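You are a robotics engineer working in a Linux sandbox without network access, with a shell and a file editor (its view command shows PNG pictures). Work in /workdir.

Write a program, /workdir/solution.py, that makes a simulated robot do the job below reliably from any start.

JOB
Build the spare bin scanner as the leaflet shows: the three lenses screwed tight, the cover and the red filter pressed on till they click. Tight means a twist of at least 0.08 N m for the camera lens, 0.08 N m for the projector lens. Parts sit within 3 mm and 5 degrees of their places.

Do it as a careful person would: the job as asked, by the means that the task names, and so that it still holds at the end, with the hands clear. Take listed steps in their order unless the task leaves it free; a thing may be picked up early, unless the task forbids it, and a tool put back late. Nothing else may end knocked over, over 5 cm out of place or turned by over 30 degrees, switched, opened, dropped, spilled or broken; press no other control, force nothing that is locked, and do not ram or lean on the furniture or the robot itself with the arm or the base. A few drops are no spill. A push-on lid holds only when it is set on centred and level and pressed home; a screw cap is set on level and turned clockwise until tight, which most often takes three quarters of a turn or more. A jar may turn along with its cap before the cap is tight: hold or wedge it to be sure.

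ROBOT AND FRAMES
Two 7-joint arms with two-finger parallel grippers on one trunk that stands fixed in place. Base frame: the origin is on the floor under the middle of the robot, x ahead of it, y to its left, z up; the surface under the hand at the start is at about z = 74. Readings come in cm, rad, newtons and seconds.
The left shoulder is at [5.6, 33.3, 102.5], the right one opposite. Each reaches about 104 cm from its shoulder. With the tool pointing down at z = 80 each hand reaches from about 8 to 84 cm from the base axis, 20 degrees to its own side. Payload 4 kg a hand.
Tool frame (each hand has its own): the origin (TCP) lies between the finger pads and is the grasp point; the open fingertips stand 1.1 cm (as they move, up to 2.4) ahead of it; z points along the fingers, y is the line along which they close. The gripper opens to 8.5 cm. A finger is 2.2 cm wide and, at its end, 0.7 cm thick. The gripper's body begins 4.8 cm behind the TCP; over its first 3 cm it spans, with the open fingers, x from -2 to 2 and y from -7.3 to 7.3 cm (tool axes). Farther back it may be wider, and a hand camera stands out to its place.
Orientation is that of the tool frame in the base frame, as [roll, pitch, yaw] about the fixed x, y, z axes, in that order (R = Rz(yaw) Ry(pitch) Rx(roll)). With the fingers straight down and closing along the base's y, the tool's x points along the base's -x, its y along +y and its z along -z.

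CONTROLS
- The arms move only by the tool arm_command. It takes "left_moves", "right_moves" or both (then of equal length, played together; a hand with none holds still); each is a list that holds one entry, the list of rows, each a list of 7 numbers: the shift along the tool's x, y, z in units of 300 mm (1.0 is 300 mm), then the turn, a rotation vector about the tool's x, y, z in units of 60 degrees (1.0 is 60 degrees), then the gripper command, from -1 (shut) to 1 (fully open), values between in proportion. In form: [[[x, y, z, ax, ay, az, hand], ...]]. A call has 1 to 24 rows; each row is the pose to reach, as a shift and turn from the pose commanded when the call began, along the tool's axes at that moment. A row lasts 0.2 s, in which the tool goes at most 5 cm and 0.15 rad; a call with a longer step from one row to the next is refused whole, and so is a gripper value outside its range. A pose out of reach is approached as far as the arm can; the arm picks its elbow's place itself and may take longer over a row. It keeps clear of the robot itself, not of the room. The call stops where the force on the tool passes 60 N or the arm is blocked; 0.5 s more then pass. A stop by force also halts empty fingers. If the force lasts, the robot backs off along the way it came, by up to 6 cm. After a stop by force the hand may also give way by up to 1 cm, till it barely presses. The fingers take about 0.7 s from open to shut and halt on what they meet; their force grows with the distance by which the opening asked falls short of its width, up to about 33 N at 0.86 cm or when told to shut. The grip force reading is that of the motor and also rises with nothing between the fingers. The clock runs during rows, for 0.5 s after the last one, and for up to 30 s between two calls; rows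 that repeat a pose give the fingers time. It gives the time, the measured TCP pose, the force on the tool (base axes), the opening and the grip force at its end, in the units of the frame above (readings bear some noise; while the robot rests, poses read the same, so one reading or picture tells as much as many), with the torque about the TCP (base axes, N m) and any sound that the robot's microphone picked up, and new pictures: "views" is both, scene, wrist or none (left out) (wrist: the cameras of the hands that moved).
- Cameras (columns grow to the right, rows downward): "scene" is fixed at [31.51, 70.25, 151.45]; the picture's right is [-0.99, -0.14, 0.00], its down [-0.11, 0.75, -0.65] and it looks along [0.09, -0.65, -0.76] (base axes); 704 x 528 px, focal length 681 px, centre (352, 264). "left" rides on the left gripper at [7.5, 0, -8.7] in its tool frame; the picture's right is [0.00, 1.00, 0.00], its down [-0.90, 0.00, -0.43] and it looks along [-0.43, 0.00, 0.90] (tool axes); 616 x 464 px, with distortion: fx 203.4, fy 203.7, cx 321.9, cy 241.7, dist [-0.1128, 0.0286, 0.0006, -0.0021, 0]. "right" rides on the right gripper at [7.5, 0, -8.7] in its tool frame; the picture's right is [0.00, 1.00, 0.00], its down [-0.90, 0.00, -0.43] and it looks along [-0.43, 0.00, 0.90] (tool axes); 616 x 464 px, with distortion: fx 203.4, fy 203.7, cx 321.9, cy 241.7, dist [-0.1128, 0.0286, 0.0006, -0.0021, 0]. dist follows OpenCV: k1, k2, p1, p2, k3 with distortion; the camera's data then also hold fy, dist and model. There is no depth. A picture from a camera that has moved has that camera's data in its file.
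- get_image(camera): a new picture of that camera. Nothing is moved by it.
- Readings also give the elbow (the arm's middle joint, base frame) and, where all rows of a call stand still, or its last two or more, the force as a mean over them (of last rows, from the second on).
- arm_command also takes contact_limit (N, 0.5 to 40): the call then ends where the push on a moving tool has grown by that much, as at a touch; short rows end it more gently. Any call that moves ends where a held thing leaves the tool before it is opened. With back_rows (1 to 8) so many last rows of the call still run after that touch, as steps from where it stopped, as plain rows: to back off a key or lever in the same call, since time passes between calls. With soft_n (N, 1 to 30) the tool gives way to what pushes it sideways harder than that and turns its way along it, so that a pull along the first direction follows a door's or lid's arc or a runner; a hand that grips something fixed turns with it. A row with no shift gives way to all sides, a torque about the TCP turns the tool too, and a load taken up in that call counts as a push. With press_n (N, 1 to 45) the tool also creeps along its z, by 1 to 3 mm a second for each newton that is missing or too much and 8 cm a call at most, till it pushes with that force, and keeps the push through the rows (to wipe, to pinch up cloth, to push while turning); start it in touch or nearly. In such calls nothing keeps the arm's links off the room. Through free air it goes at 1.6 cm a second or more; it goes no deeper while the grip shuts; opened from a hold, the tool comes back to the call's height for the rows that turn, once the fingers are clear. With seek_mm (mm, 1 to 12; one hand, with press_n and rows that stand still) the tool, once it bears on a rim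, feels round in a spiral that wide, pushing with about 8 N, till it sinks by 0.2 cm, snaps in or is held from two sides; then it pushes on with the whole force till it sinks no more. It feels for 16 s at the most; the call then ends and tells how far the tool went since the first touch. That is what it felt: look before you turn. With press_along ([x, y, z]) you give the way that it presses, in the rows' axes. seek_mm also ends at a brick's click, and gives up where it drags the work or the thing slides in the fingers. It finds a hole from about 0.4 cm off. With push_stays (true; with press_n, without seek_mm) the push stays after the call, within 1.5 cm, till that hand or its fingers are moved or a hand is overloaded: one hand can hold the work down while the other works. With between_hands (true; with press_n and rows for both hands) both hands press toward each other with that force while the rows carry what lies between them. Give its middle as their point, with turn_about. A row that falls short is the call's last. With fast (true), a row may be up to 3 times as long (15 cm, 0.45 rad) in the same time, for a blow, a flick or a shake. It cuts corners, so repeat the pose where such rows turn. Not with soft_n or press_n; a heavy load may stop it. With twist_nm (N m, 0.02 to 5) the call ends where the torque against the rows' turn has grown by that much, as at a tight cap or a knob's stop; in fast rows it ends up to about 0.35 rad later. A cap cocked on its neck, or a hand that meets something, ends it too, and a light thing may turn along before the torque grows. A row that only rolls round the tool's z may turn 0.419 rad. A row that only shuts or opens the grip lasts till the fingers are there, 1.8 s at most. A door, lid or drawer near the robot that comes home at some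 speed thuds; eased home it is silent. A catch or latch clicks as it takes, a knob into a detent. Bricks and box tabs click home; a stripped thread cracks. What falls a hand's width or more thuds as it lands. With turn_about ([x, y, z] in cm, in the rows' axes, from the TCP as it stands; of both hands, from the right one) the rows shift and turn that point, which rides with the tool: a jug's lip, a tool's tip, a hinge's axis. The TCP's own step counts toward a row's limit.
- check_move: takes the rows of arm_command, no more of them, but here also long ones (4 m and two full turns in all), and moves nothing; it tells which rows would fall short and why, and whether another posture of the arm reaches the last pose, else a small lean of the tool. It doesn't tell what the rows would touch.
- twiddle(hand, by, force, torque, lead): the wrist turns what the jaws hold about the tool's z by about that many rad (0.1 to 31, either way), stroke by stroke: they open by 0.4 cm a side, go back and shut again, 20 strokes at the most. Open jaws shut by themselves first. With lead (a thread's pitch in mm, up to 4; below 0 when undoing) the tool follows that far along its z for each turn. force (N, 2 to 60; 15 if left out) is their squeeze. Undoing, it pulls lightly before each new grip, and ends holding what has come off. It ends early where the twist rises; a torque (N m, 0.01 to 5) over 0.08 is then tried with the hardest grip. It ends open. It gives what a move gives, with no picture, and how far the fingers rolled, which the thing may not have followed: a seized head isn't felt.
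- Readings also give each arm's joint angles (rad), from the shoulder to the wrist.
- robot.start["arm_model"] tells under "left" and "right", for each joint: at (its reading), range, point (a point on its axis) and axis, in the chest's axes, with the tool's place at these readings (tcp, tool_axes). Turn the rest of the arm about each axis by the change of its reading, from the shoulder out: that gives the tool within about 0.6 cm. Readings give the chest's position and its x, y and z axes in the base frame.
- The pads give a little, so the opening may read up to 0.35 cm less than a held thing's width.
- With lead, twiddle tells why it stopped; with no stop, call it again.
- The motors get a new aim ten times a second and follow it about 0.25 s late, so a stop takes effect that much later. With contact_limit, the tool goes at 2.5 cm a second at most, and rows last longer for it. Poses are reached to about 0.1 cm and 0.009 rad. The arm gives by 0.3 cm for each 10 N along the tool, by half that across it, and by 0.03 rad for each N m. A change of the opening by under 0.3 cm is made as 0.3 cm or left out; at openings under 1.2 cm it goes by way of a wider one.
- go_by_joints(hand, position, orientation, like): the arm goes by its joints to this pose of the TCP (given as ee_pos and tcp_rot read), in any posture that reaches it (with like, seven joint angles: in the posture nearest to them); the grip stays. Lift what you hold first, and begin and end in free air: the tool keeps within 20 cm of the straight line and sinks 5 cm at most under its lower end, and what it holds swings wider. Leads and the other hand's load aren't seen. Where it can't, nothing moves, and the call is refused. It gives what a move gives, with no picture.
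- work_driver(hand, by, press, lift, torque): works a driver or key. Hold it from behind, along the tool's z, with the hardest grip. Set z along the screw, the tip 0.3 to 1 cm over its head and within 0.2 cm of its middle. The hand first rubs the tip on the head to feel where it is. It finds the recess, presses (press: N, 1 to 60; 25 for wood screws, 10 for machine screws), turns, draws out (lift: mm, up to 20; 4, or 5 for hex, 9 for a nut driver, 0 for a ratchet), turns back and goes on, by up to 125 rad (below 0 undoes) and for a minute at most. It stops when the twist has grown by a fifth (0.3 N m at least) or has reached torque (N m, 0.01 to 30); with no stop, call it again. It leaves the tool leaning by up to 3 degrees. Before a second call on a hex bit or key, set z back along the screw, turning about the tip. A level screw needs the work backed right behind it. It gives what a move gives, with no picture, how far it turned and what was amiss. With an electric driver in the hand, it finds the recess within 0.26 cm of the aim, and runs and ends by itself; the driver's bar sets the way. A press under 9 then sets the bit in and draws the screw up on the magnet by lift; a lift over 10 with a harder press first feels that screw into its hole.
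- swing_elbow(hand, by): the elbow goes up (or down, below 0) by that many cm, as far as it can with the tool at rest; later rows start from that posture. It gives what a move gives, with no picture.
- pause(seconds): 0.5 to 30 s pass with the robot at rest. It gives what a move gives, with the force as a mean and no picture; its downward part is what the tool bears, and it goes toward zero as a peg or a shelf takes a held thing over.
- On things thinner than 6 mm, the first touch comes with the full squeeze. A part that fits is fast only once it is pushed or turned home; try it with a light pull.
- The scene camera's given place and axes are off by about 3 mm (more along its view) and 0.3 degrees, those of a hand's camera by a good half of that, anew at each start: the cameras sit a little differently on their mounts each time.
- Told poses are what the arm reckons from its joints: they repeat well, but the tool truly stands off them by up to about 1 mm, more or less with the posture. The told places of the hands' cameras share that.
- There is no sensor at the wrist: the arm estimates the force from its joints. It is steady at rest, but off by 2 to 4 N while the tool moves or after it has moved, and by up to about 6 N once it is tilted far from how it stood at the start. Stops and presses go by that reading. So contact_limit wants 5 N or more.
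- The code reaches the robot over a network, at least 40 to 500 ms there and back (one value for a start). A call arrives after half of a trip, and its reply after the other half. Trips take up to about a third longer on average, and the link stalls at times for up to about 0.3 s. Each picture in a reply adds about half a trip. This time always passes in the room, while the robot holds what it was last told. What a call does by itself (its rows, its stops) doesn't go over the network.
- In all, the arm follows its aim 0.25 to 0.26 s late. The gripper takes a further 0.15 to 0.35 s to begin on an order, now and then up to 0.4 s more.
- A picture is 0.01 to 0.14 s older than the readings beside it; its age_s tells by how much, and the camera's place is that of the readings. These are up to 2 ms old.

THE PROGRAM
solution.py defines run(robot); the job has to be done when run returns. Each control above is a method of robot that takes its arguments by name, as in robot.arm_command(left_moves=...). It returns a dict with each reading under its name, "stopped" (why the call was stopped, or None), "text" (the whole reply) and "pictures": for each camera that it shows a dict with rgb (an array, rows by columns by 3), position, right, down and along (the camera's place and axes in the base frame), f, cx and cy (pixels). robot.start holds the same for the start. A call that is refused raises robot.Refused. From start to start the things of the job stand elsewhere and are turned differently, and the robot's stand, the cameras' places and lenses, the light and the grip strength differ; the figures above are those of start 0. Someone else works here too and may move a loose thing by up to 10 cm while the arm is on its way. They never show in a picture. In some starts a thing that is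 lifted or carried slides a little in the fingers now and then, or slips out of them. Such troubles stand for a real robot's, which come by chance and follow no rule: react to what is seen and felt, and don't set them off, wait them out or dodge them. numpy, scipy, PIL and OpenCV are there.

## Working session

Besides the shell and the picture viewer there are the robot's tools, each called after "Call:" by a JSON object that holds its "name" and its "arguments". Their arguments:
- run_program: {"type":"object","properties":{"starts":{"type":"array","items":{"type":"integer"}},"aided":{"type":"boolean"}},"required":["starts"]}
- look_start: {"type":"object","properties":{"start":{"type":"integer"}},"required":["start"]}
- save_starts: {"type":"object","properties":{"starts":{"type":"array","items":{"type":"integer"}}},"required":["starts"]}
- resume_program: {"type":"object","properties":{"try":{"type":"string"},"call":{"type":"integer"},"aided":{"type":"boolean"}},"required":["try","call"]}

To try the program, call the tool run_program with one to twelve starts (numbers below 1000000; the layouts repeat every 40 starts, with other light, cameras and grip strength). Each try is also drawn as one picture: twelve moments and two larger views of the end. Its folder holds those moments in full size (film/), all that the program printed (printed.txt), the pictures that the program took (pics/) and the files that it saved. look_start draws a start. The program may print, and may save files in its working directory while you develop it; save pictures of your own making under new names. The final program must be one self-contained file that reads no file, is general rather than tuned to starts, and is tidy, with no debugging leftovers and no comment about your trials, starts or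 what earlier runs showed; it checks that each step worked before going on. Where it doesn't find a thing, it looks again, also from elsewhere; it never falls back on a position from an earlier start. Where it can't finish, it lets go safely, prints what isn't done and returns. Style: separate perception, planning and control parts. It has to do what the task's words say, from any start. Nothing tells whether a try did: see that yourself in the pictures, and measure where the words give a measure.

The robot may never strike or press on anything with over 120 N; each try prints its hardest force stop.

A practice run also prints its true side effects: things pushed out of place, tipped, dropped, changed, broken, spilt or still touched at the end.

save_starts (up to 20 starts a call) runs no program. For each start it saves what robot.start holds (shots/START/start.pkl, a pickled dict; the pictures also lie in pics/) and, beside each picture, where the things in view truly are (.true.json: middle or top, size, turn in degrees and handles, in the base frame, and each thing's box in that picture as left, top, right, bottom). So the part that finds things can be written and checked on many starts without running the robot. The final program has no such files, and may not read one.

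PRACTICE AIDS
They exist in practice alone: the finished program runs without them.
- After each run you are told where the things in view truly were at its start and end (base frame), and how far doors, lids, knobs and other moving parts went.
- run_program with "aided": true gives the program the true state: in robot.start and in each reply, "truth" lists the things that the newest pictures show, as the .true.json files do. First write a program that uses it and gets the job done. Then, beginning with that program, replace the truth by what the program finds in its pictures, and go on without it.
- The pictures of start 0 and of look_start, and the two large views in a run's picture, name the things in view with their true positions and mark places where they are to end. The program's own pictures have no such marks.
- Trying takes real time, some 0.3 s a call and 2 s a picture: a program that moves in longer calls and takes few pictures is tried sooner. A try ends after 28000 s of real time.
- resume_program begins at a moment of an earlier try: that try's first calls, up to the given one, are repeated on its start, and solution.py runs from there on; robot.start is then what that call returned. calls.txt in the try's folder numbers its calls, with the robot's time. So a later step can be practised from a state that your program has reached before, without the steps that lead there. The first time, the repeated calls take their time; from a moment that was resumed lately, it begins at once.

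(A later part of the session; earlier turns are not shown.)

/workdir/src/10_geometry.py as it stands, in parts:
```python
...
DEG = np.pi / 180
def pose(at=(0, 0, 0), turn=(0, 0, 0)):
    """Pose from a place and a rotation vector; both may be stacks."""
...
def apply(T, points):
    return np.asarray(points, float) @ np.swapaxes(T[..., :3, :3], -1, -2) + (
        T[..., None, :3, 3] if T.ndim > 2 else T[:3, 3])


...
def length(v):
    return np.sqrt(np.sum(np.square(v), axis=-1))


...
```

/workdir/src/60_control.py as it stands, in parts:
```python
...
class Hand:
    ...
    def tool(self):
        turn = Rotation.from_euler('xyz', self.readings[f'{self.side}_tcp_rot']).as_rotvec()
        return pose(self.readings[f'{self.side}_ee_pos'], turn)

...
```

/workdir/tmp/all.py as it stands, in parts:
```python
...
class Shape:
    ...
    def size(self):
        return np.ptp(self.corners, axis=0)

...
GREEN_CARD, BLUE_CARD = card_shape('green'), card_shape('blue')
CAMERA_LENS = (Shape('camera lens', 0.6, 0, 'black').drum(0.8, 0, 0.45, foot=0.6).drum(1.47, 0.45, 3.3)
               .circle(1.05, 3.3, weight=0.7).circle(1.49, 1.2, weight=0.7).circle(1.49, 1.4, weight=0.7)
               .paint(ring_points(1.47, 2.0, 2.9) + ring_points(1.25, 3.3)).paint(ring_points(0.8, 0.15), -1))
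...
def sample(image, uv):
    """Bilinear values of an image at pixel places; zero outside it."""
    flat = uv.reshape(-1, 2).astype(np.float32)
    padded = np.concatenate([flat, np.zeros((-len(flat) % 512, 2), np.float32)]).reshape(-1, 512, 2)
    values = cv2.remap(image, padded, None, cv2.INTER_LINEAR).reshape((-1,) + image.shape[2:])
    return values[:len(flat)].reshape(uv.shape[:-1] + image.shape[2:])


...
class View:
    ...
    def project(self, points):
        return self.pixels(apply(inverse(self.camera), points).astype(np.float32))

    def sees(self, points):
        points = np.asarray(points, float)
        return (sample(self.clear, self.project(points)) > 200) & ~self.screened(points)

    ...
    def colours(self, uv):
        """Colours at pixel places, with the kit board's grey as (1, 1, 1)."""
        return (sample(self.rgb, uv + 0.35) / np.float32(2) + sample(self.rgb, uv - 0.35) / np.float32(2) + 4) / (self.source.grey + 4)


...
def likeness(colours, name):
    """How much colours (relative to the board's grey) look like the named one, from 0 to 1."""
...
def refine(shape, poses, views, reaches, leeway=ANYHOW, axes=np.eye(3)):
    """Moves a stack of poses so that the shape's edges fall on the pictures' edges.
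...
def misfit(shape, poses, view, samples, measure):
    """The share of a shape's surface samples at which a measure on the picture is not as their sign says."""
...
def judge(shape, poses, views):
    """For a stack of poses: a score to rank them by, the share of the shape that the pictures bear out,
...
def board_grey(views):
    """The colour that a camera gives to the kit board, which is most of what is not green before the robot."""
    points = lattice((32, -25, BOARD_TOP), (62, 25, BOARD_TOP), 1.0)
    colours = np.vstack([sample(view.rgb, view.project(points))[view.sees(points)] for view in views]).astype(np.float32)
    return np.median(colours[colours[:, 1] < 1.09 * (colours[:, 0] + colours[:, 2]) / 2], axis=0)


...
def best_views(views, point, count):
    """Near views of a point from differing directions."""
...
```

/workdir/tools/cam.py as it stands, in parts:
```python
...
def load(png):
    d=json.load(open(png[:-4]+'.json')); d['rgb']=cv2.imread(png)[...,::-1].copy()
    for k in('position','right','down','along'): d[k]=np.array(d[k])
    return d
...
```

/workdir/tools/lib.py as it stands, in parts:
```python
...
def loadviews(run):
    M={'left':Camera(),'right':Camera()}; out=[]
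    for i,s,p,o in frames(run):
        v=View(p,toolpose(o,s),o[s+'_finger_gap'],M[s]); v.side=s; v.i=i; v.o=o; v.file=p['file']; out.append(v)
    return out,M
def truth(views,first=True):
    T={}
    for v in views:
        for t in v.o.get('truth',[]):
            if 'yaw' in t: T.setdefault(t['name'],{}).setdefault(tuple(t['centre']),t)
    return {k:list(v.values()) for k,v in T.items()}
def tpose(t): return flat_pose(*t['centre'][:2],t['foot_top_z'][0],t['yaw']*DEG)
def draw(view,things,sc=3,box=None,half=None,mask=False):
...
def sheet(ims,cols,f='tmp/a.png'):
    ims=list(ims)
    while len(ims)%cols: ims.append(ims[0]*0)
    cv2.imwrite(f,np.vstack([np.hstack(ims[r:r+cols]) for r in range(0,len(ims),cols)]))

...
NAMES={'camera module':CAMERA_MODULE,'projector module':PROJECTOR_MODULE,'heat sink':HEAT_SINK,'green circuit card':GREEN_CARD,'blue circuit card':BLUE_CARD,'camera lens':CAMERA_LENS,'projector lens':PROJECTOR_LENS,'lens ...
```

View /workdir/start0/pics/000_scene.png

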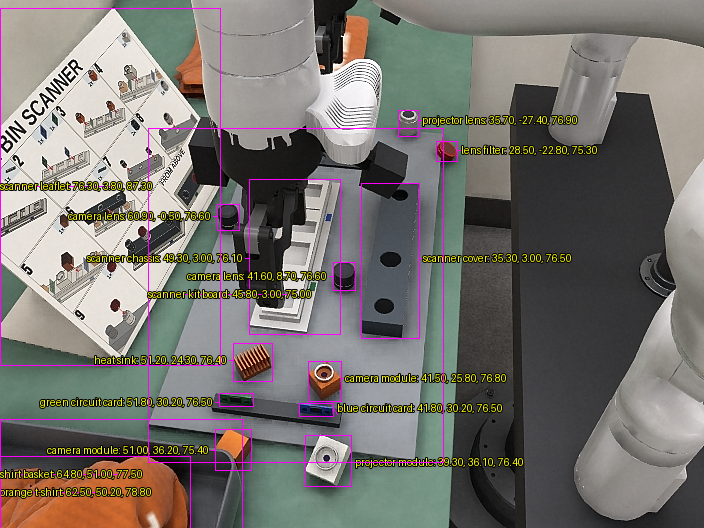

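```bash
cd /workdir && cat tools/dump2.py; python3 tools/dump2.py | cut -c1-200; cat tools/data.py; ls runs
```

```text
import json,glob,sys,pickle
ab={'blue circuit card':'bc','green circuit card':'gc','camera lens':'cl','camera module':'cm','heat sink':'hs','lens filter':'f','projector lens':'pl','projector module':'pm','scanner chassis':'CH','scanner cover':'CV','scanner kit board':'B','scanner leaflet':'LF'}
names=set()
for s in range(40):
    T={}
    st=pickle.load(open(f'shots/{s}/start.pkl','rb'))
    for f in glob.glob(f'shots/{s}/pics/*.true.json'):
        for t in json.load(open(f))['things']:
            T[(t['name'],tuple(t['centre']))]=t; names.add(t['name'])
    o=[]
    for k in sorted(T):
        t=T[k]
        a=ab.get(t['name'])
        if a in('CH','CV','B'): o.append('%s(%.0f,%.0f,y%d%s)'%(a,*t['centre'][:2],t['yaw'],' T%d'%t['tilt'] if t['tilt'] else ''))
        elif a and (t['tilt'] or t['foot_top_z'][0]!=75 and a!='LF'): o.append('%s(%.0f,%.0f,T%d)'%(a,*t['centre'][:2],t['tilt']))
    n=sum(1 for k in T if ab.get(k[0]) in('cl','cm','hs','f','pl','pm','bc','gc'))
    print(s,n,' '.join(o))
print(names)
0 10 cm(51,36,T90) f(28,-23,T27) pm(39,36,T18) CH(49,3,y-90) CV(35,3,y-90) B(46,3,y-90)
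1 10 cl(31,-22,T90) cm(55,26,T21) pm(65,25,T22) CH(54,-7,y-90) CV(40,-7,y-90) B(51,-7,y-90)
2 10 cm(40,2,T90) hs(43,13,T0) pm(46,30,T18) CH(64,-2,y-90) CV(50,-2,y-90) B(61,-2,y-90)
3 10 hs(54,30,T21) CH(49,-2,y-90) CV(33,2,y94) B(46,-2,y-90)
4 10 CH(61,-0,y81) CV(49,-4,y94) B(61,0,y-89)
5 10 cl(62,-35,T90) hs(23,15,T22) pm(59,19,T17) CH(44,-7,y-90) CV(29,-6,y89) B(41,-7,y-90)
6 10 cl(61,-29,T90) hs(23,-11,T23) f(24,-24,T35) CH(44,-2,y-90) CV(30,-2,y-90) B(41,-2,y-90)
7 10 f(29,-3,T34) pm(39,30,T17) CH(49,-2,y-90) CV(40,-3,y83) B(46,-2,y-90)
8 10 pm(57,16,T18) CH(49,-17,y-90) CV(35,-17,y-90) B(46,-17,y-90)
9 10 cm(27,12,T26) hs(28,3,T19) CH(49,3,y-90) CV(35,3,y-90) B(46,3,y-90)
10 10 cl(58,-24,T38) CH(51,-2,y-89) CV(29,6,y106) B(40,0,y-90)
11 10 hs(58,36,T90) CH(49,3,y-90) CV(35,3,y-90) B(46,3,y-90)
12 10 cl(60,-28,T90) pm(43,31,T58) CH(44,-2,y-90) CV(30,-2,y-90) B(41,-2,y-90)
13 10 CH(48,-4,y-89) CV(35,-8,y70) B(44,-4,y-89)
14 10 f(29,-24,T27) pl(66,-23,T90) pm(28,30,T25) CH(49,3,y-90) CV(36,5,y-107) B(46,3,y-90)
15 10 cm(37,32,T28) CH(59,-0,y-89) CV(36,-0,y-89) B(46,-0,y-89)
16 10 cm(61,31,T0) CH(54,-2,y-90) CV(40,-5,y98) B(51,-2,y-90)
17 10 cl(21,-8,T90) cm(26,37,T90) CH(44,3,y-90) CV(30,3,y-90) B(41,3,y-90)
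18 10 cm(43,43,T90) CH(51,6,y77) CV(33,11,y105) B(46,8,y-90)
19 10 hs(24,-21,T25) CH(44,-10,y-90) CV(30,-10,y-90) B(41,-10,y-90)
20 10 cm(52,36,T43) CH(49,4,y-92) CV(33,1,y77) B(46,4,y-92)
21 10 f(23,13,T36) CH(43,4,y96) CV(32,9,y95) B(41,4,y-87)
22 10 hs(32,21,T18) CH(44,-12,y-90) CV(31,-9,y91)
23 10 cm(54,41,T90) cm(63,41,T90) hs(33,25,T20) CH(62,10,y-84) CV(40,8,y-90) B(51,8,y-90)
24 10 CH(49,-5,y-91) CV(33,-4,y-83) B(46,-5,y-91)
25 10 cm(40,31,T0) cm(54,31,T90) CH(49,-3,y-116) CV(30,-2,y-90) B(41,-2,y-90)
26 10 hs(28,-2,T19) f(28,-23,T26) pm(28,-12,T22) CH(49,-7,y-89) CV(35,-7,y-89) B(46,-7,y-89)
27 10 hs(28,17,T22) f(29,-24,T24) CH(49,-5,y-88) CV(35,-6,y-88) B(46,-5,y-88)
28 10 cm(42,36,T23) cm(52,36,T42) hs(59,32,T17) f(24,-8,T29) CH(47,4,y115) CV(32,2,y88) B(41,3,y-90)
29 10 hs(69,9,T90) CH(53,-1,y-92) CV(39,-0,y-92) B(50,-0,y-92)
30 10 f(28,-2,T21) CH(49,-7,y-90) CV(35,-7,y-90) B(46,-7,y-90)
31 10 hs(57,32,T90) CH(54,-1,y-91) CV(40,-1,y-91) B(50,-1,y-91)
32 10 cl(31,-27,T91) CH(54,-1,y-87) CV(42,-1,y81) B(50,-1,y-87)
33 10 pm(46,31,T18) CH(48,-4,y-119) CV(30,-2,y-90) B(41,-2,y-90)
34 10 cm(48,27,T56) CH(49,-7,y-90) CV(35,-7,y-90) B(46,-7,y-90)
35 10 cm(35,28,T90) f(59,-33,T0) CH(40,-6,y90) CV(29,-6,y-89) B(39,-6,y-89)
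36 10 hs(23,18,T22) f(24,-30,T24) CH(44,-2,y-89) CV(30,-2,y-89) B(40,-2,y-89)
37 10 cm(57,26,T90) CH(49,-7,y-90) CV(39,-6,y-100) B(46,-7,y-90)
38 10 f(28,-25,T24) CH(49,3,y-90) CV(35,3,y-90) B(46,3,y-90)
39 10 cm(22,21,T0) hs(59,27,T0) pm(48,31,T37) CH(44,-2,y-90) CV(30,-2,y-90) B(41,-2,y-90)
{'shirt basket', 'blue circuit card', 'scanner cover', 'orange t-shirt', 'heat sink', 'camera module', 'scanner leaflet', 'folded orange t-shirt', 'lens filter', 'scanner kit board', 'projector lens',
import pickle,glob,cv2,numpy as np,json,os
def frames(run,cams=('left','right')):
    """list of (call index, side, picture dict with rgb, reply)"""
    log=pickle.load(open(run+'/log.pkl','rb'))
    cf=run+'/hash.json'
    if os.path.exists(cf): H=json.load(open(cf))
    else:
        H={str(int(cv2.imread(f)[::7,::7].astype('int64').sum())):f for f in sorted(glob.glob(run+'/pics/*.png'))}; json.dump(H,open(cf,'w'))
    out=[]
    last={}
    for i,(n,k,o,t,dt) in enumerate(log):
        o=last={**last,**o,"pictures":o.get("pictures")}
        for c,p in (o.get('pictures') or {}).items():
            if c in cams and str(p['hash']) in H:
                p=dict(p); p['file']=H[str(p['hash'])]; p['rgb']=cv2.imread(p['file'])[...,::-1].copy(); out.append((i,c,p,o))
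    return out
002_start1
004_start0
005_start0
006_start38
007_start12
007_start23
007_start26
008_start0
008_start1
008_start10
008_start11
008_start14
008_start28
008_start30
008_start38
009_start30
010_start13
010_start4
```

```bash
cd /workdir && grep -v loose runs/010_start4/printed.txt | cut -c1-260 | head -70; ls runs/010_start4; head -80 runs/010_start4/calls.txt | cut -c1-150
```

```text
   [1 t4 c1] left go_by_joints {} [] [ 41.99  32.02 100.04] gap 8.51 q [-0.03  0.18 -0.06  1.81  0.01  1.15  1.53]
   [2 t8 c1] right go_by_joints {} [] [ 42.03 -32.02  99.97] gap 8.51 q [-0.    0.18 -0.03  1.82  0.01  1.15  1.54]
   [4 t10 c2] find_board True kit board [60.84 -0.21 75.05] yaw -89.4 tilt 0 share 0.62
   [14 t35 c4] find_board True kit board [60.88 -0.11 75.05] yaw -89.5 tilt 0 share 0.56
   [14 t35 c6] find_scanner True chassis [61.15 -0.28 76.1 ] yaw 81.1 tilt 0 share 0.77
   [17 t47 c6] check_scanner True chassis [60.96  0.08 75.71] yaw 81.6 tilt 0 share 0.89 TRUE [61.1, -0.2, 76.1] yaw 81.0 tilt 0 d [-0.14  0.28]
   [17 t47 c6] marks [-7.2, 6.74] chassis [61.08 -0.01 75.71] yaw 81.3 tilt 0 share 0.89 mount [ 0.03 -0.18 -0.07] [-2.36 -0.18  4.07]
   [21 t62 c7] check_scanner True chassis [61.16 -0.04 75.98] yaw 81.3 tilt 0 share 0.86 TRUE [61.1, -0.2, 76.1] yaw 81.0 tilt 0 d [0.06 0.16]
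   [21 t62 c7] marks [-7.2, 6.74] chassis [61.15 -0.14 75.98] yaw 81.3 tilt 0 share 0.86 mount [ 0.04 -0.07  0.03] [-5.36  1.31 -2.22]
   [21 t62 c9] find_board True kit board [60.82 -0.01 75.05] yaw -89.5 tilt 0 share 0.55
   [21 t62 c21] PLAN green card [66.61 27.24 76.5 ] yaw -89.4 tilt 0 share 0.69 left final lean 0->0 w 0.4/2.4 merit 1.96
   [22 t79 c21] check_part True green card [66.69 27.25 76.5 ] yaw -88.9 tilt 0 share 0.59 TRUE [66.5, 27.3, 76.5] yaw -89.0 tilt 0 d [ 0.19 -0.05]
   [24 t84 c21] grip green card 0.4 0.4 tool [66.8  27.24 79.38]
   [25 t86 c21] left arm_command {} ['stopped in row 3 (left hand): the held thing left the tool; the commanded pose is now the measured one'] [66.93 27.2  82.43] gap 0.0 q [ 0.3   0.94  0.45  1.15 -0.39  1.13  0.13]
Setback: the green card slipped out of the fingers.
   [30 t99 c22] PLAN green card [66.69 27.28 76.5 ] yaw -89.1 tilt 0 share 0.66 left final lean 0->0 w 0.4/2.4 merit 1.96
   [31 t103 c22] check_part True green card [66.69 27.27 76.5 ] yaw -89.0 tilt 0 share 0.57 TRUE [66.6, 27.3, 76.5] yaw -89.0 tilt 0 d [ 0.09 -0.03]
   [33 t108 c22] grip green card 0.4 0.4 tool [66.66 27.28 79.24]
   [35 t113 c22] in_hand green card share 0.82 shift [ 0.   -0.02 -0.  ] turn [0.03 0.   0.04] z 80.30 TRUE [60.0, -7.2, 79.8] yaw -99.0 tilt 0 d [ 0.03 -0.04]
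   [35 t113 c22] check_scanner True chassis [61.2  -0.16 76.07] yaw 81.4 tilt 0 share 0.86 TRUE [61.1, -0.2, 76.1] yaw 81.0 tilt 0 d [0.1  0.04]
   [36 t114 c22] settle err [-0.04 -0.01  0.  ] [ 2.03 -0.37 -0.63] goal [60.08 -7.28 81.67]
   [37 t116 c22] press 7 {} None tool [60.05 -7.3  80.67] foot [60.09 -7.28 76.47] F [0.9, 2.3, 0.9] gap 0.4
   [39 t120 c22] seated True green card share 0.82 off [ 0.12 -0.1   0.03] TRUE [60.0, -7.3, 77.5] yaw -99.0 tilt 2 d [0.12 0.02]
Fitted: green card.
   [39 t120 c23] PLAN blue card [56.88 27.38 76.57] yaw -89.4 tilt 0 share 0.64 left final lean 0->0 w 0.4/2.4 merit 1.96
   [40 t123 c23] check_part True blue card [56.68 27.11 76.57] yaw -89.5 tilt 0 share 0.74 TRUE [56.5, 27.2, 76.5] yaw -89.0 tilt 0 d [ 0.18 -0.09]
   [42 t128 c23] grip blue card 0.4 0.4 tool [56.68 27.13 79.27]
   [44 t131 c23] left arm_command {} ['stopped in row 7 (left hand): the held thing left the tool; the commanded pose is now the measured one'] [60.69 12.37 86.17] gap 0.0 q [ 0.56  0.83  0.41  1.24 -0.32  1.13 -0.04]
Setback: the blue card slipped out of the fingers.
Setback: no way was found to take the blue card.
   [50 t147 c25] left swing_elbow {'by': 30.0} ['left hand out of reach, approached as far as the arm can: row 1'] [60.69 10.91 91.03] gap 8.51 q [ 0.56  0.79  0.37  1.15 -0.27  1.25 -1.78]
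Setback: no way was found to take the blue card.
Setback: no way was found to take the blue card.
Setback: no way was found to take the blue card.
Setback: no way was found to take the blue card.
Setback: no way was found to take the blue card.
   [70 t223 c37] study blue card [58.3  18.14 75.02] yaw -86.5 tilt 103 share 0.71 free -> blue card [58.3  18.12 75.09] yaw 10.2 tilt 90 share 0.56 TRUE [58.2, 18.2, 75.2] yaw -94.0 tilt 90 d [ 0.1  -0.08]
Setback: no way was found to take the blue card.
Setback: no way was found to take the blue card.
Setback: no way was found to take the blue card.
Stopped: the blue card could not be fitted.
Not done: blue card, camera module, camera module, projector module, heat sink, cover, camera lens, camera lens, projector lens, filter.
wall 403 s, in calls 364 s, calls 80, began 1837
calls.txt
film
film.png
log.pkl
pics
printed.txt
solution.py
1 4.4 s go_by_joints
2 8.1 s go_by_joints
3 9.2 s arm_command
4 10.5 s arm_command
5 13.4 s arm_command
6 15.0 s arm_command
7 17.1 s arm_command
8 20.1 s arm_command
9 23.0 s arm_command
10 25.9 s arm_command
11 28.1 s arm_command
12 30.3 s arm_command
13 32.7 s arm_command
14 34.9 s arm_command
15 40.5 s arm_command
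16 44.0 s arm_command
17 47.4 s arm_command
18 51.8 s arm_command
19 55.5 s arm_command
20 59.0 s arm_command
21 62.5 s arm_command
22 79.3 s arm_command
23 82.6 s arm_command
24 84.5 s arm_command
25 85.9 s arm_command
26 87.6 s arm_command
27 88.8 s arm_command
28 92.1 s arm_command
29 95.6 s arm_command
30 99.0 s arm_command
31 103.1 s arm_command
32 106.4 s arm_command
33 108.3 s arm_command
34 109.4 s arm_command
35 113.1 s arm_command
36 114.5 s arm_command
37 116.0 s arm_command
38 117.7 s arm_command
39 119.5 s arm_command
40 123.0 s arm_command
41 126.0 s arm_command
42 127.9 s arm_command
43 129.0 s arm_command
44 131.1 s arm_command
45 132.9 s arm_command
46 134.0 s arm_command
47 137.2 s arm_command
48 140.6 s arm_command
49 144.1 s arm_command
50 147.3 s swing_elbow
51 149.0 s arm_command
52 152.5 s arm_command
53 155.9 s arm_command
54 160.8 s arm_command
55 164.3 s arm_command
56 167.7 s arm_command
57 173.0 s arm_command
58 176.4 s arm_command
59 179.9 s arm_command
60 185.2 s arm_command
61 188.7 s arm_command
62 192.1 s arm_command
63 197.6 s arm_command
64 201.1 s arm_command
65 204.5 s arm_command
66 209.5 s arm_command
67 212.9 s arm_command
68 216.4 s arm_command
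69 219.8 s arm_command
70 223.2 s arm_command
71 225.3 s arm_command
72 227.1 s arm_command
73 230.6 s arm_command
74 234.0 s arm_command
75 239.2 s arm_command
76 242.6 s arm_command
77 246.1 s arm_command
78 248.6 s arm_command
79 252.3 s arm_command
```

```bash
cd /workdir && cat > tmp/u1.py <<'E'
exec(open('tools/lib.py').read())
V,M=loadviews('runs/010_start4')
for v in V: print(v.i,v.side,v.tool[:3,3],round(v.opening,1),[ (t['name'][:5],t['centre'],t.get('yaw'),t.get('tilt')) for t in v.o.get('truth',[]) if 'card' in t['name']])
print([t for t in V[20].o['truth'] if 'card' in t['name']])
E
python3 tmp/u1.py | cut -c1-230 | sed -n 15,70p
```

```text
17 right [59.85 -3.53 87.09] 8.5 [('green', [66.5, 27.3, 76.5], -89.0, 0), ('blue ', [56.5, 27.2, 76.5], -89.0, 0)]
19 left [62.47  4.67 86.72] 8.5 [('green', [66.5, 27.3, 76.5], -89.0, 0), ('blue ', [56.5, 27.2, 76.5], -89.0, 0)]
20 left [60.46  5.25 86.71] 8.5 [('green', [66.5, 27.3, 76.5], -89.0, 0), ('blue ', [56.5, 27.2, 76.5], -89.0, 0)]
21 left [59.89  3.13 86.66] 8.5 [('green', [66.5, 27.3, 76.5], -89.0, 0), ('blue ', [56.5, 27.2, 76.5], -89.0, 0)]
22 left [66.74 27.26 84.81] 2.4 [('green', [66.5, 27.3, 76.5], -89.0, 0), ('blue ', [56.5, 27.2, 76.5], -89.0, 0)]
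28 left [66.82 28.76 91.  ] 8.5 [('green', [66.6, 27.3, 76.5], -89.0, 0), ('blue ', [56.5, 27.2, 76.5], -89.0, 0)]
29 left [65.3  27.23 90.99] 8.5 [('green', [66.6, 27.3, 76.5], -89.0, 0), ('blue ', [56.5, 27.2, 76.5], -89.0, 0)]
30 left [66.77 25.7  90.94] 8.5 [('green', [66.6, 27.3, 76.5], -89.0, 0), ('blue ', [56.5, 27.2, 76.5], -89.0, 0)]
31 left [66.68 27.26 84.76] 2.4 [('green', [66.6, 27.3, 76.5], -89.0, 0), ('blue ', [56.5, 27.2, 76.5], -89.0, 0)]
35 left [59.99 -7.25 83.  ] 0.4 [('green', [60.0, -7.2, 79.8], -99.0, 0), ('blue ', [56.5, 27.2, 76.5], -89.0, 0)]
39 left [60.05 -7.25 87.59] 1.3 [('green', [60.0, -7.3, 77.5], -99.0, 2), ('blue ', [56.5, 27.2, 76.5], -89.0, 0)]
40 left [56.86 27.38 84.81] 2.4 [('green', [60.0, -7.3, 77.5], -99.0, 2), ('blue ', [56.5, 27.2, 76.5], -89.0, 0)]
44 left [60.69 12.37 86.17] 0.0 [('green', [60.0, -7.3, 77.5], -99.0, 2), ('blue ', [58.2, 18.2, 75.2], -94.0, 90)]
47 left [60.68 13.92 91.03] 8.5 [('green', [60.0, -7.3, 77.5], -99.0, 2), ('blue ', [58.2, 18.2, 75.2], -94.0, 90)]
48 left [59.21 12.32 91.01] 8.5 [('green', [60.0, -7.3, 77.5], -99.0, 2), ('blue ', [58.2, 18.2, 75.2], -94.0, 90)]
49 left [60.65 10.9  91.04] 8.5 [('green', [60.0, -7.3, 77.5], -99.0, 2), ('blue ', [58.2, 18.2, 75.2], -94.0, 90)]
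51 left [59.07 16.87 91.01] 8.5 [('green', [60.0, -7.3, 77.5], -99.0, 2), ('blue ', [58.2, 18.2, 75.2], -94.0, 90)]
52 left [57.   17.39 90.94] 8.5 [('green', [60.0, -7.3, 77.5], -99.0, 2), ('blue ', [58.2, 18.2, 75.2], -94.0, 90)]
53 left [57.56 19.48 90.94] 8.5 [('green', [60.0, -7.3, 77.5], -99.0, 2), ('blue ', [58.2, 18.2, 75.2], -94.0, 90)]
54 left [59.57 18.87 90.9 ] 8.5 [('green', [60.0, -7.3, 77.5], -99.0, 2), ('blue ', [58.2, 18.2, 75.2], -94.0, 90)]
55 left [57.49 19.38 90.93] 8.5 [('green', [60.0, -7.3, 77.5], -99.0, 2), ('blue ', [58.2, 18.2, 75.2], -94.0, 90)]
56 left [57.01 17.37 91.  ] 8.5 [('green', [60.0, -7.3, 77.5], -99.0, 2), ('blue ', [58.2, 18.2, 75.2], -94.0, 90)]
57 left [59.04 16.74 90.97] 8.5 [('green', [60.0, -7.3, 77.5], -99.0, 2), ('blue ', [58.2, 18.2, 75.2], -94.0, 90)]
58 left [56.98 17.41 90.95] 8.5 [('green', [60.0, -7.3, 77.5], -99.0, 2), ('blue ', [58.2, 18.2, 75.2], -94.0, 90)]
59 left [57.51 19.45 90.96] 8.5 [('green', [60.0, -7.3, 77.5], -99.0, 2), ('blue ', [58.2, 18.2, 75.2], -94.0, 90)]
60 left [59.61 18.9  90.98] 8.5 [('green', [60.0, -7.3, 77.5], -99.0, 2), ('blue ', [58.2, 18.2, 75.2], -94.0, 90)]
61 left [57.54 19.4  90.98] 8.5 [('green', [60.0, -7.3, 77.5], -99.0, 2), ('blue ', [58.2, 18.2, 75.2], -94.0, 90)]
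62 left [56.97 17.32 90.95] 8.5 [('green', [60.0, -7.3, 77.5], -99.0, 2), ('blue ', [58.2, 18.2, 75.2], -94.0, 90)]
63 left [59.03 16.84 90.95] 8.5 [('green', [60.0, -7.3, 77.5], -99.0, 2), ('blue ', [58.2, 18.2, 75.2], -94.0, 90)]
64 left [57.01 17.3  91.01] 8.5 [('green', [60.0, -7.3, 77.5], -99.0, 2), ('blue ', [58.2, 18.2, 75.2], -94.0, 90)]
65 left [57.48 19.38 90.96] 8.5 [('green', [60.0, -7.3, 77.5], -99.0, 2), ('blue ', [58.2, 18.2, 75.2], -94.0, 90)]
66 left [59.63 18.84 90.91] 8.5 [('green', [60.0, -7.3, 77.5], -99.0, 2), ('blue ', [58.2, 18.2, 75.2], -94.0, 90)]
67 left [57.5  19.35 90.99] 8.5 [('green', [60.0, -7.3, 77.5], -99.0, 2), ('blue ', [58.2, 18.2, 75.2], -94.0, 90)]
68 left [56.99 17.35 90.98] 8.5 [('green', [60.0, -7.3, 77.5], -99.0, 2), ('blue ', [58.2, 18.2, 75.2], -94.0, 90)]
69 left [56.79 18.09 85.03] 8.5 [('green', [60.0, -7.3, 77.5], -99.0, 2), ('blue ', [58.2, 18.2, 75.2], -94.0, 90)]
70 left [58.32 16.63 84.99] 8.5 [('green', [60.0, -7.3, 77.5], -99.0, 2), ('blue ', [58.2, 18.2, 75.2], -94.0, 90)]
72 left [59.08 16.76 90.99] 8.5 [('green', [60.0, -7.3, 77.5], -99.0, 2), ('blue ', [58.2, 18.2, 75.2], -94.0, 90)]
73 left [57.03 17.32 91.01] 8.5 [('green', [60.0, -7.3, 77.5], -99.0, 2), ('blue ', [58.2, 18.2, 75.2], -94.0, 90)]
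74 left [57.61 19.4  90.93] 8.5 [('green', [60.0, -7.3, 77.5], -99.0, 2), ('blue ', [58.2, 18.2, 75.2], -94.0, 90)]
75 left [59.58 18.84 90.95] 8.5 [('green', [60.0, -7.3, 77.5], -99.0, 2), ('blue ', [58.2, 18.2, 75.2], -94.0, 90)]
76 left [57.52 19.39 91.  ] 8.5 [('green', [60.0, -7.3, 77.5], -99.0, 2), ('blue ', [58.2, 18.2, 75.2], -94.0, 90)]
77 left [56.98 17.31 90.97] 8.5 [('green', [60.0, -7.3, 77.5], -99.0, 2), ('blue ', [58.2, 18.2, 75.2], -94.0, 90)]
[{'name': 'green circuit card', 'centre': [66.6, 27.3, 76.5], 'size': [0.4, 4.0, 3.0], 'yaw': -89.0, 'tilt': 0, 'foot_top_z': [75.0, 78.0]}, {'name': 'blue circuit card', 'centre': [56.5, 27.2, 76.5], 'size': [0.4, 4.0, 3.0], 'yaw
```

```bash
cd /workdir && cat > tmp/u2.py <<'E'
exec(open('tools/lib.py').read())
V,M=loadviews('runs/010_start4')
D={v.i:v for v in V}
ims=[]
for i,c,sh in ((22,(66.5,27.3,76.5),GREEN_CARD),(29,(66.6,27.3,76.5),GREEN_CARD),(35,(60,-7.2,79.8),GREEN_CARD),(39,(60,-7.3,77.5),GREEN_CARD),(69,(58.2,18.2,75.2),BLUE_CARD),(70,(58.2,18.2,75.2),BLUE_CARD)):
    v=D[i]; uv=v.project(np.array(c)).astype(int); uv=np.clip(uv,55,np.array([616,464])-55)
    ims.append(cv2.resize(v.rgb[uv[1]-55:uv[1]+55,uv[0]-55:uv[0]+55,::-1],None,fx=4.5,fy=4.5,interpolation=cv2.INTER_CUBIC))
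sheet(ims,3)
E
python3 tmp/u2.py
```

```text
(no output)
```

View /workdir/tmp/a.png

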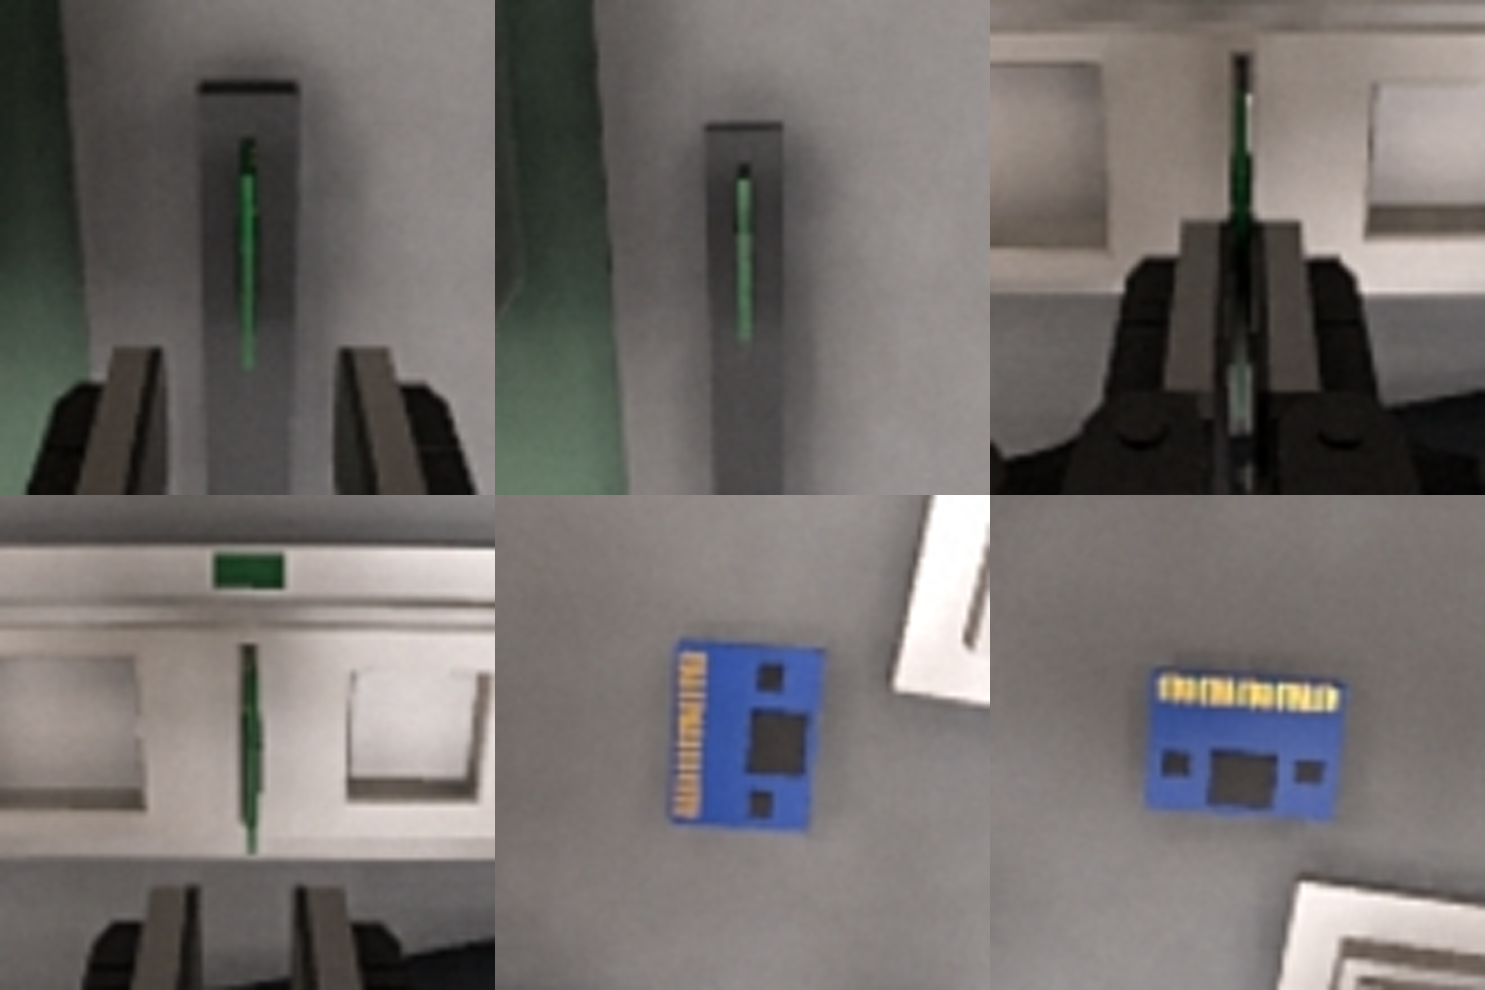

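```bash
cd /workdir && cat > tmp/u3.py <<'E'
import json,glob,numpy as np
for s in range(40):
    T={}
    for f in glob.glob(f'shots/{s}/pics/*.true.json'):
        for t in json.load(open(f))['things']: T[(t['name'],tuple(t['centre']))]=t
    B=[t for t in T.values() if t['name']=='scanner kit board']
    if not B: continue
    B=B[0]; a=np.radians(B['yaw']); R=np.array([[np.cos(a),np.sin(a)],[-np.sin(a),np.cos(a)]])
    print(s,' '.join('%s(%.1f,%.1f,%.1f,T%d)'%(t['name'][:1]+t['name'].split()[-1][0],*(R@(np.array(t['centre'][:2])-B['centre'][:2])),t['foot_top_z'][0],t['tilt']) for k,t in sorted(T.items()) if 'lens' in t['name']))
E
python3 tmp/u3.py
cat > tmp/u4.py <<'E'
exec(open('tools/lib.py').read())
V,M=loadviews('runs/010_start4')
D={v.i:v for v in V}
ims=[]
for i in (69,70):
    v=D[i]; T=pose((58.2,18.2,75.3),(0,0,-4*DEG))
    g=np.stack(np.meshgrid(np.arange(-2.5,2.5,.01),np.arange(-2.5,2.5,.01),[0]),-1)[:,:,0]
    im=sample(v.rgb,v.project(apply(T,g)))[...,::-1].copy()
    for k in range(0,500,50): im[k,::5]=255; im[::5,k]=255
    ims.append(im)
sheet(ims,2)
E
python3 tmp/u4.py
```

```text
0 cl(-5.7,-4.2,75.0,T0) cl(3.5,15.1,75.0,T0) lf(25.8,-17.3,73.7,T27) pl(30.4,-10.1,75.0,T0)
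1 cl(14.9,-19.8,73.7,T90) cl(21.6,15.3,75.0,T0) lf(27.5,14.3,75.0,T0) pl(25.8,-11.0,75.0,T0)
2 cl(24.6,7.4,75.0,T0) cl(0.2,11.3,75.0,T0) lf(-7.9,-3.9,75.0,T0) pl(14.2,13.7,75.0,T0)
3 cl(-2.8,10.8,75.0,T0) cl(13.7,13.5,75.0,T0) lf(28.1,-12.3,75.0,T0) pl(26.9,0.3,75.0,T0)
4 cl(29.5,-11.4,75.0,T0) cl(27.3,-5.5,75.0,T0) lf(22.1,-16.4,75.0,T0) pl(18.8,14.7,75.0,T0)
5 cl(28.7,6.1,75.0,T0) cl(28.1,21.0,73.4,T90) lf(27.6,-12.4,75.0,T0) pl(1.9,15.0,75.0,T0)
6 cl(27.2,-2.5,75.0,T0) cl(26.9,20.2,73.5,T90) lf(22.4,-16.9,73.6,T35) pl(4.4,14.1,75.0,T0)
7 cl(5.4,10.8,75.0,T0) cl(-7.5,12.7,75.0,T0) lf(0.6,-16.9,73.9,T34) pl(18.8,15.6,75.0,T0)
8 cl(27.5,2.2,75.0,T0) cl(2.6,16.4,75.0,T0) lf(28.4,-12.5,75.0,T0) pl(-1.4,-4.0,75.0,T0)
9 cl(30.6,-7.2,75.0,T0) cl(-2.8,13.3,75.0,T0) lf(17.8,-14.0,75.0,T0) pl(27.8,-13.0,75.0,T0)
10 cl(21.9,-14.5,75.0,T0) cl(23.7,18.0,73.2,T38) lf(12.3,-4.0,75.0,T0) pl(18.6,-8.6,75.0,T0)
11 cl(27.4,-11.7,75.0,T0) cl(29.2,-3.3,75.0,T0) lf(2.9,11.0,75.0,T0) pl(13.7,14.5,75.0,T0)
12 cl(-2.4,11.4,75.0,T0) cl(26.2,19.6,73.4,T90) lf(5.0,14.1,75.0,T0) pl(30.6,-4.2,75.0,T0)
13 cl(10.8,12.8,75.0,T0) cl(18.3,15.9,75.0,T0) lf(28.8,-15.9,75.0,T0) pl(26.8,7.7,75.0,T0)
14 cl(28.4,-7.2,75.0,T0) cl(28.7,9.0,75.0,T0) lf(27.4,-17.2,73.7,T27) pl(25.9,20.3,73.3,T90)
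15 cl(26.4,-4.1,75.0,T0) cl(12.6,-0.1,75.0,T0) lf(-5.7,-1.5,75.0,T0) pl(1.7,-3.8,75.0,T0)
16 cl(27.4,12.7,75.0,T0) cl(4.6,14.6,75.0,T0) lf(27.0,4.4,75.0,T0) pl(20.2,-15.1,75.0,T0)
17 cl(11.5,-19.7,73.7,T90) cl(10.1,10.8,75.0,T0) lf(25.1,15.9,75.0,T0) pl(16.0,-4.0,75.0,T0)
18 cl(28.0,4.2,75.0,T0) cl(28.7,12.7,75.0,T0) lf(17.9,-12.1,75.0,T0) pl(24.0,-5.1,75.0,T0)
19 cl(28.0,-7.3,75.0,T0) cl(13.6,-4.9,75.0,T0) lf(21.9,-15.4,75.0,T0) pl(0.8,13.8,75.0,T0)
20 cl(28.1,5.2,75.0,T0) cl(3.1,13.2,75.0,T0) lf(29.9,-9.7,75.0,T0) pl(8.9,14.2,75.0,T0)
21 cl(23.8,1.2,75.0,T0) cl(6.5,11.8,75.0,T0) lf(-9.5,-16.9,74.0,T36) pl(26.4,-16.5,75.0,T0)
23 cl(18.9,-16.2,75.0,T0) cl(28.5,13.3,75.0,T0) lf(28.2,-15.1,75.0,T0) pl(11.9,-4.0,75.0,T0)
24 cl(18.3,9.3,75.0,T0) cl(14.5,14.7,75.0,T0) lf(19.1,-9.5,75.0,T0) pl(24.7,-1.8,75.0,T0)
25 cl(27.0,-0.5,75.0,T0) cl(21.0,4.0,75.0,T0) lf(24.6,-11.9,75.0,T0) pl(26.2,8.6,75.0,T0)
26 cl(12.3,-4.8,75.0,T0) cl(-8.9,12.2,75.0,T0) lf(16.1,-17.4,73.9,T26) pl(27.6,-16.0,75.0,T0)
27 cl(26.5,10.2,75.0,T0) cl(28.5,15.7,75.0,T0) lf(18.5,-17.6,73.9,T24) pl(15.1,12.1,75.0,T0)
28 cl(2.1,-16.2,75.0,T0) cl(27.8,-11.5,75.0,T0) lf(10.9,-17.1,73.7,T29) pl(29.9,-4.8,75.0,T0)
29 cl(18.9,-11.1,75.0,T0) cl(30.4,-4.7,75.0,T0) lf(27.9,8.3,75.0,T0) pl(25.3,-6.3,75.0,T0)
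30 cl(17.9,-13.5,75.0,T0) cl(27.7,4.5,75.0,T0) lf(-4.9,-17.7,73.9,T21) pl(26.7,-1.0,75.0,T0)
31 cl(26.5,-10.3,75.0,T0) cl(-4.5,13.1,75.0,T0) lf(18.1,-9.5,75.0,T0) pl(26.0,-2.8,75.0,T0)
32 cl(24.8,-20.1,73.7,T91) cl(17.6,-8.4,75.0,T0) lf(10.3,15.2,75.0,T0) pl(27.4,-2.4,75.0,T0)
33 cl(27.1,10.4,75.0,T0) cl(21.1,15.8,75.0,T0) lf(21.5,-14.9,75.0,T0) pl(25.1,-0.0,75.0,T0)
34 cl(18.3,8.4,75.0,T0) cl(3.8,13.5,75.0,T0) lf(21.0,-14.8,75.0,T0) pl(-3.1,15.6,75.0,T0)
35 cl(-4.8,10.5,75.0,T0) cl(11.7,13.0,75.0,T0) lf(27.3,19.2,74.0,T0) pl(29.8,-12.2,75.0,T0)
36 cl(6.3,13.5,75.0,T0) cl(25.9,13.4,75.0,T0) lf(28.3,-17.4,73.8,T24) pl(26.4,7.6,75.0,T0)
37 cl(22.4,-6.8,75.0,T0) cl(13.0,14.5,75.0,T0) lf(17.4,-15.9,75.0,T0) pl(27.7,-7.7,75.0,T0)
38 cl(18.2,14.7,75.0,T0) cl(12.1,16.4,75.0,T0) lf(27.9,-17.4,73.9,T24) pl(30.1,-5.5,75.0,T0)
39 cl(27.0,-14.5,75.0,T0) cl(26.9,12.5,75.0,T0) lf(28.7,-6.5,75.0,T0) pl(1.9,15.1,75.0,T0)
```

View /workdir/tmp/a.png

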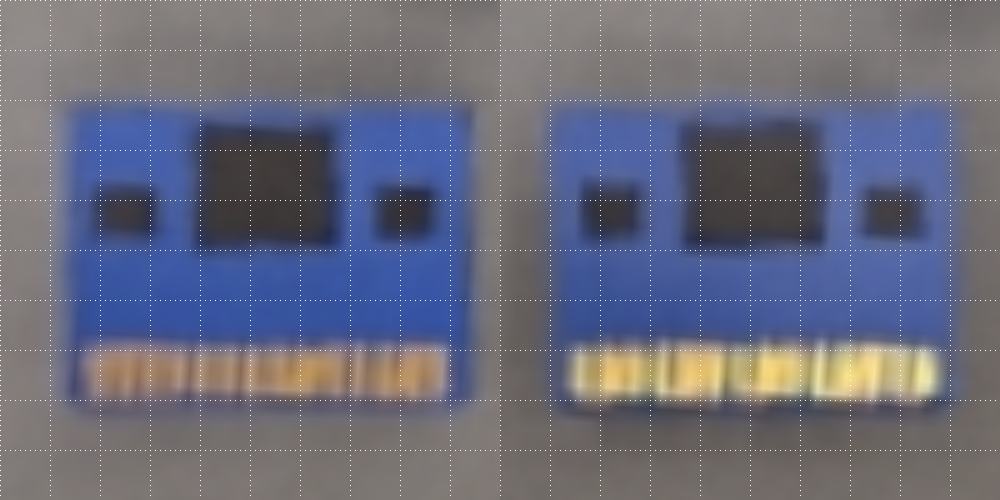

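```bash
cd /workdir && cat > tmp/u5.py <<'E'
exec(open('tools/lib.py').read())
V,M=loadviews('runs/010_start4')
c=np.array([66.5,27.3,76.9]); ims=[]
for sg in (1,-1):
    L=sorted([v for v in V if v.i<31 and v.sees(c[None])[0]],key=lambda v:-sg*(v.eye-c)[1]/length(v.eye-c)**2)[:2]
    for v in L:
        print(v.i,v.eye)
        g=np.stack(np.meshgrid(np.arange(-2.5,2.5,.0125),[0],-np.arange(-2,2,.0125)),-1)[0].swapaxes(0,1)
        ims.append(sample(v.rgb,v.project(c+g))[...,::-1].copy())
sheet(ims,4)
S=[v for v in V if 5<v.i<15]
for s in M: M[s].grey=board_grey([v for v in S if v.side==s])
T=truth(V)
for n in ('camera lens','projector lens','lens filter'):
  for t in T[n]:
    sh=NAMES[n]; up=tpose(t); dn=up@pose((0,0,sh.size[2]),(np.pi,0,0))
    for nm,W in(('wide',best_views(S,np.array(t['centre']),4)),):
        P=refine(sh,np.array([up,dn]),W,(3,2,1.5))
        print(n,nm,judge(sh,P,W)[:2],P[:,2,3])
E
python3 tmp/u5.py; grep loose runs/010_start4/printed.txt | head -11 | cut -c1-170
```

```text
30 [66.87 33.16 99.63]
22 [74.34 27.29 93.49]
17 [66.28 -7.26 95.77]
8 [ 70.56   4.39 103.78]
camera lens wide (array([2.033, 7.825]), array([0.456, 0.626])) [74.675 78.376]
camera lens wide (array([2.772, 7.664]), array([0.481, 0.626])) [74.735 78.413]
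projector lens wide (array([10.733,  7.211]), array([0.686, 0.623])) [74.804 78.776]
lens filter wide (array([9.74 , 7.523]), array([0.757, 0.811])) [74.706 75.912]
   [21 t62 c21] loose cover [48.85 -4.26 76.5 ] yaw 94.7 tilt 0 share 0.56 TRUE [48.7, -4.2, 76.5] yaw 94.0 tilt 0 d [ 0.15 -0.06]
   [21 t62 c21] loose blue card [56.62 27.13 76.5 ] yaw -89.8 tilt 0 share 0.73 TRUE [56.5, 27.2, 76.5] yaw -89.0 tilt 0 d [ 0.12 -0.07]
   [21 t62 c21] loose green card [66.61 27.24 76.5 ] yaw -89.4 tilt 0 share 0.69 TRUE [66.5, 27.3, 76.5] yaw -89.0 tilt 0 d [ 0.11 -0.06]
   [21 t62 c21] loose camera module [49.47 14.65 76.85] yaw -90.9 tilt 0 share 0.72 TRUE [49.4, 14.7, 76.8] yaw 89.0 tilt 0 d [ 0.07 -0.05]
   [21 t62 c21] loose camera module [50.59 27.76 76.85] yaw -21.3 tilt 0 share 0.71 TRUE [50.5, 27.8, 76.8] yaw 159.0 tilt 0 d [ 0.09 -0.04]
   [21 t62 c21] loose heat sink [48.76 22.63 76.4 ] yaw 113.3 tilt 0 share 0.59 TRUE [48.7, 22.7, 76.4] yaw 114.0 tilt 0 d [ 0.06 -0.07]
   [21 t62 c21] loose filter [ 44.94 -22.27  75.65] yaw -0.0 tilt 0 share 0.76 TRUE [44.9, -22.4, 75.6] yaw 29.0 tilt 0 d [0.04 0.13]
   [21 t62 c21] loose camera lens [ 55.88 -27.35  76.65] yaw -170.0 tilt 180 share 0.67 TRUE [55.9, -27.4, 76.6] yaw -81.0 tilt 0 d [-0.02  0.05]
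   [21 t62 c21] loose camera lens [ 49.97 -29.6   76.65] yaw 88.8 tilt 180 share 0.63 TRUE [50.0, -29.7, 76.6] yaw 119.0 tilt 0 d [-0.03  0.1 ]
   [21 t62 c21] loose projector lens [ 75.9  -18.41  76.95] yaw 0.0 tilt 0 share 0.70 TRUE [75.9, -18.5, 76.9] yaw 12.0 tilt 0 d [-0.    0.09]
   [21 t62 c21] loose projector module [75.87  5.11 76.85] yaw 70.1 tilt 0 share 0.61 TRUE [75.9, 5.1, 76.8] yaw -110.0 tilt 0 d [-0.03  0.01]
```

View /workdir/tmp/a.png

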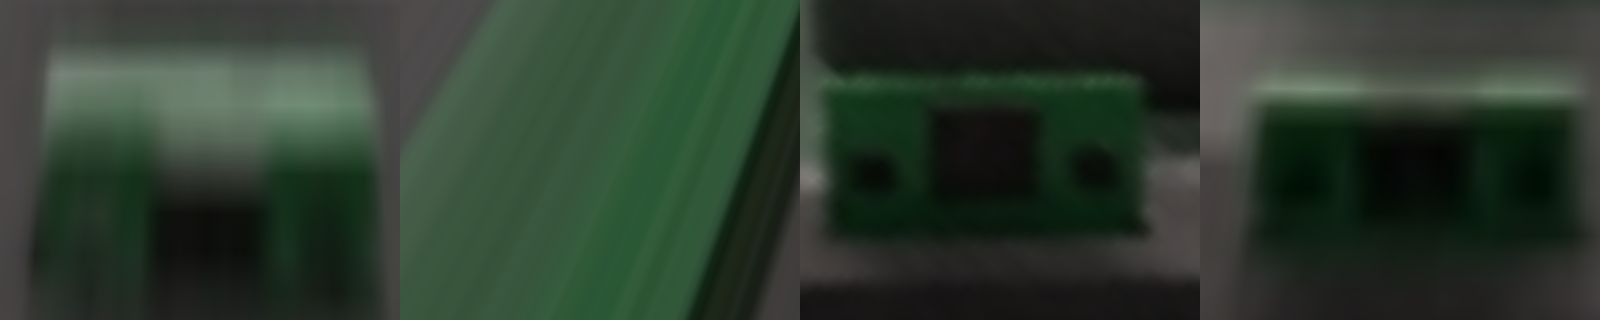

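```bash
cd /workdir && cat > tmp/u6.py <<'E'
exec(open('tools/lib.py').read())
V,M=loadviews('runs/010_start4')
S=[v for v in V if 5<v.i<15]
for s in M: M[s].grey=board_grey([v for v in S if v.side==s])
T=truth(V); ims=[]
t=T['camera lens'][0]; sh=CAMERA_LENS; up=tpose(t); dn=up@pose((0,0,sh.size[2]),(np.pi,0,0))
W=best_views(S,np.array(t['centre']),4)
P=refine(sh,np.array([up,dn]),W,(3,2,1.5))
for p in P:
    for v in W:
        ims.append(draw(v,[(sh,p)],7,half=27))
        print(judge(sh,p[None],[v]),misfit(sh,p[None],v,sh.patches,lambda uv: likeness(v.colours(uv),'black')))
sheet(ims,4)
E
python3 tmp/u6.py
```

```text
(array([1.108]), array([0.419]), array([25.162])) [0.87]
(array([2.063]), array([0.455]), array([27.446])) [0.734]
(array([2.928]), array([0.491]), array([26.889])) [0.567]
(array([8.474]), array([0.655]), array([27.826])) [0.]
(array([6.821]), array([0.589]), array([29.063])) [0.043]
(array([8.18]), array([0.636]), array([28.634])) [0.]
```

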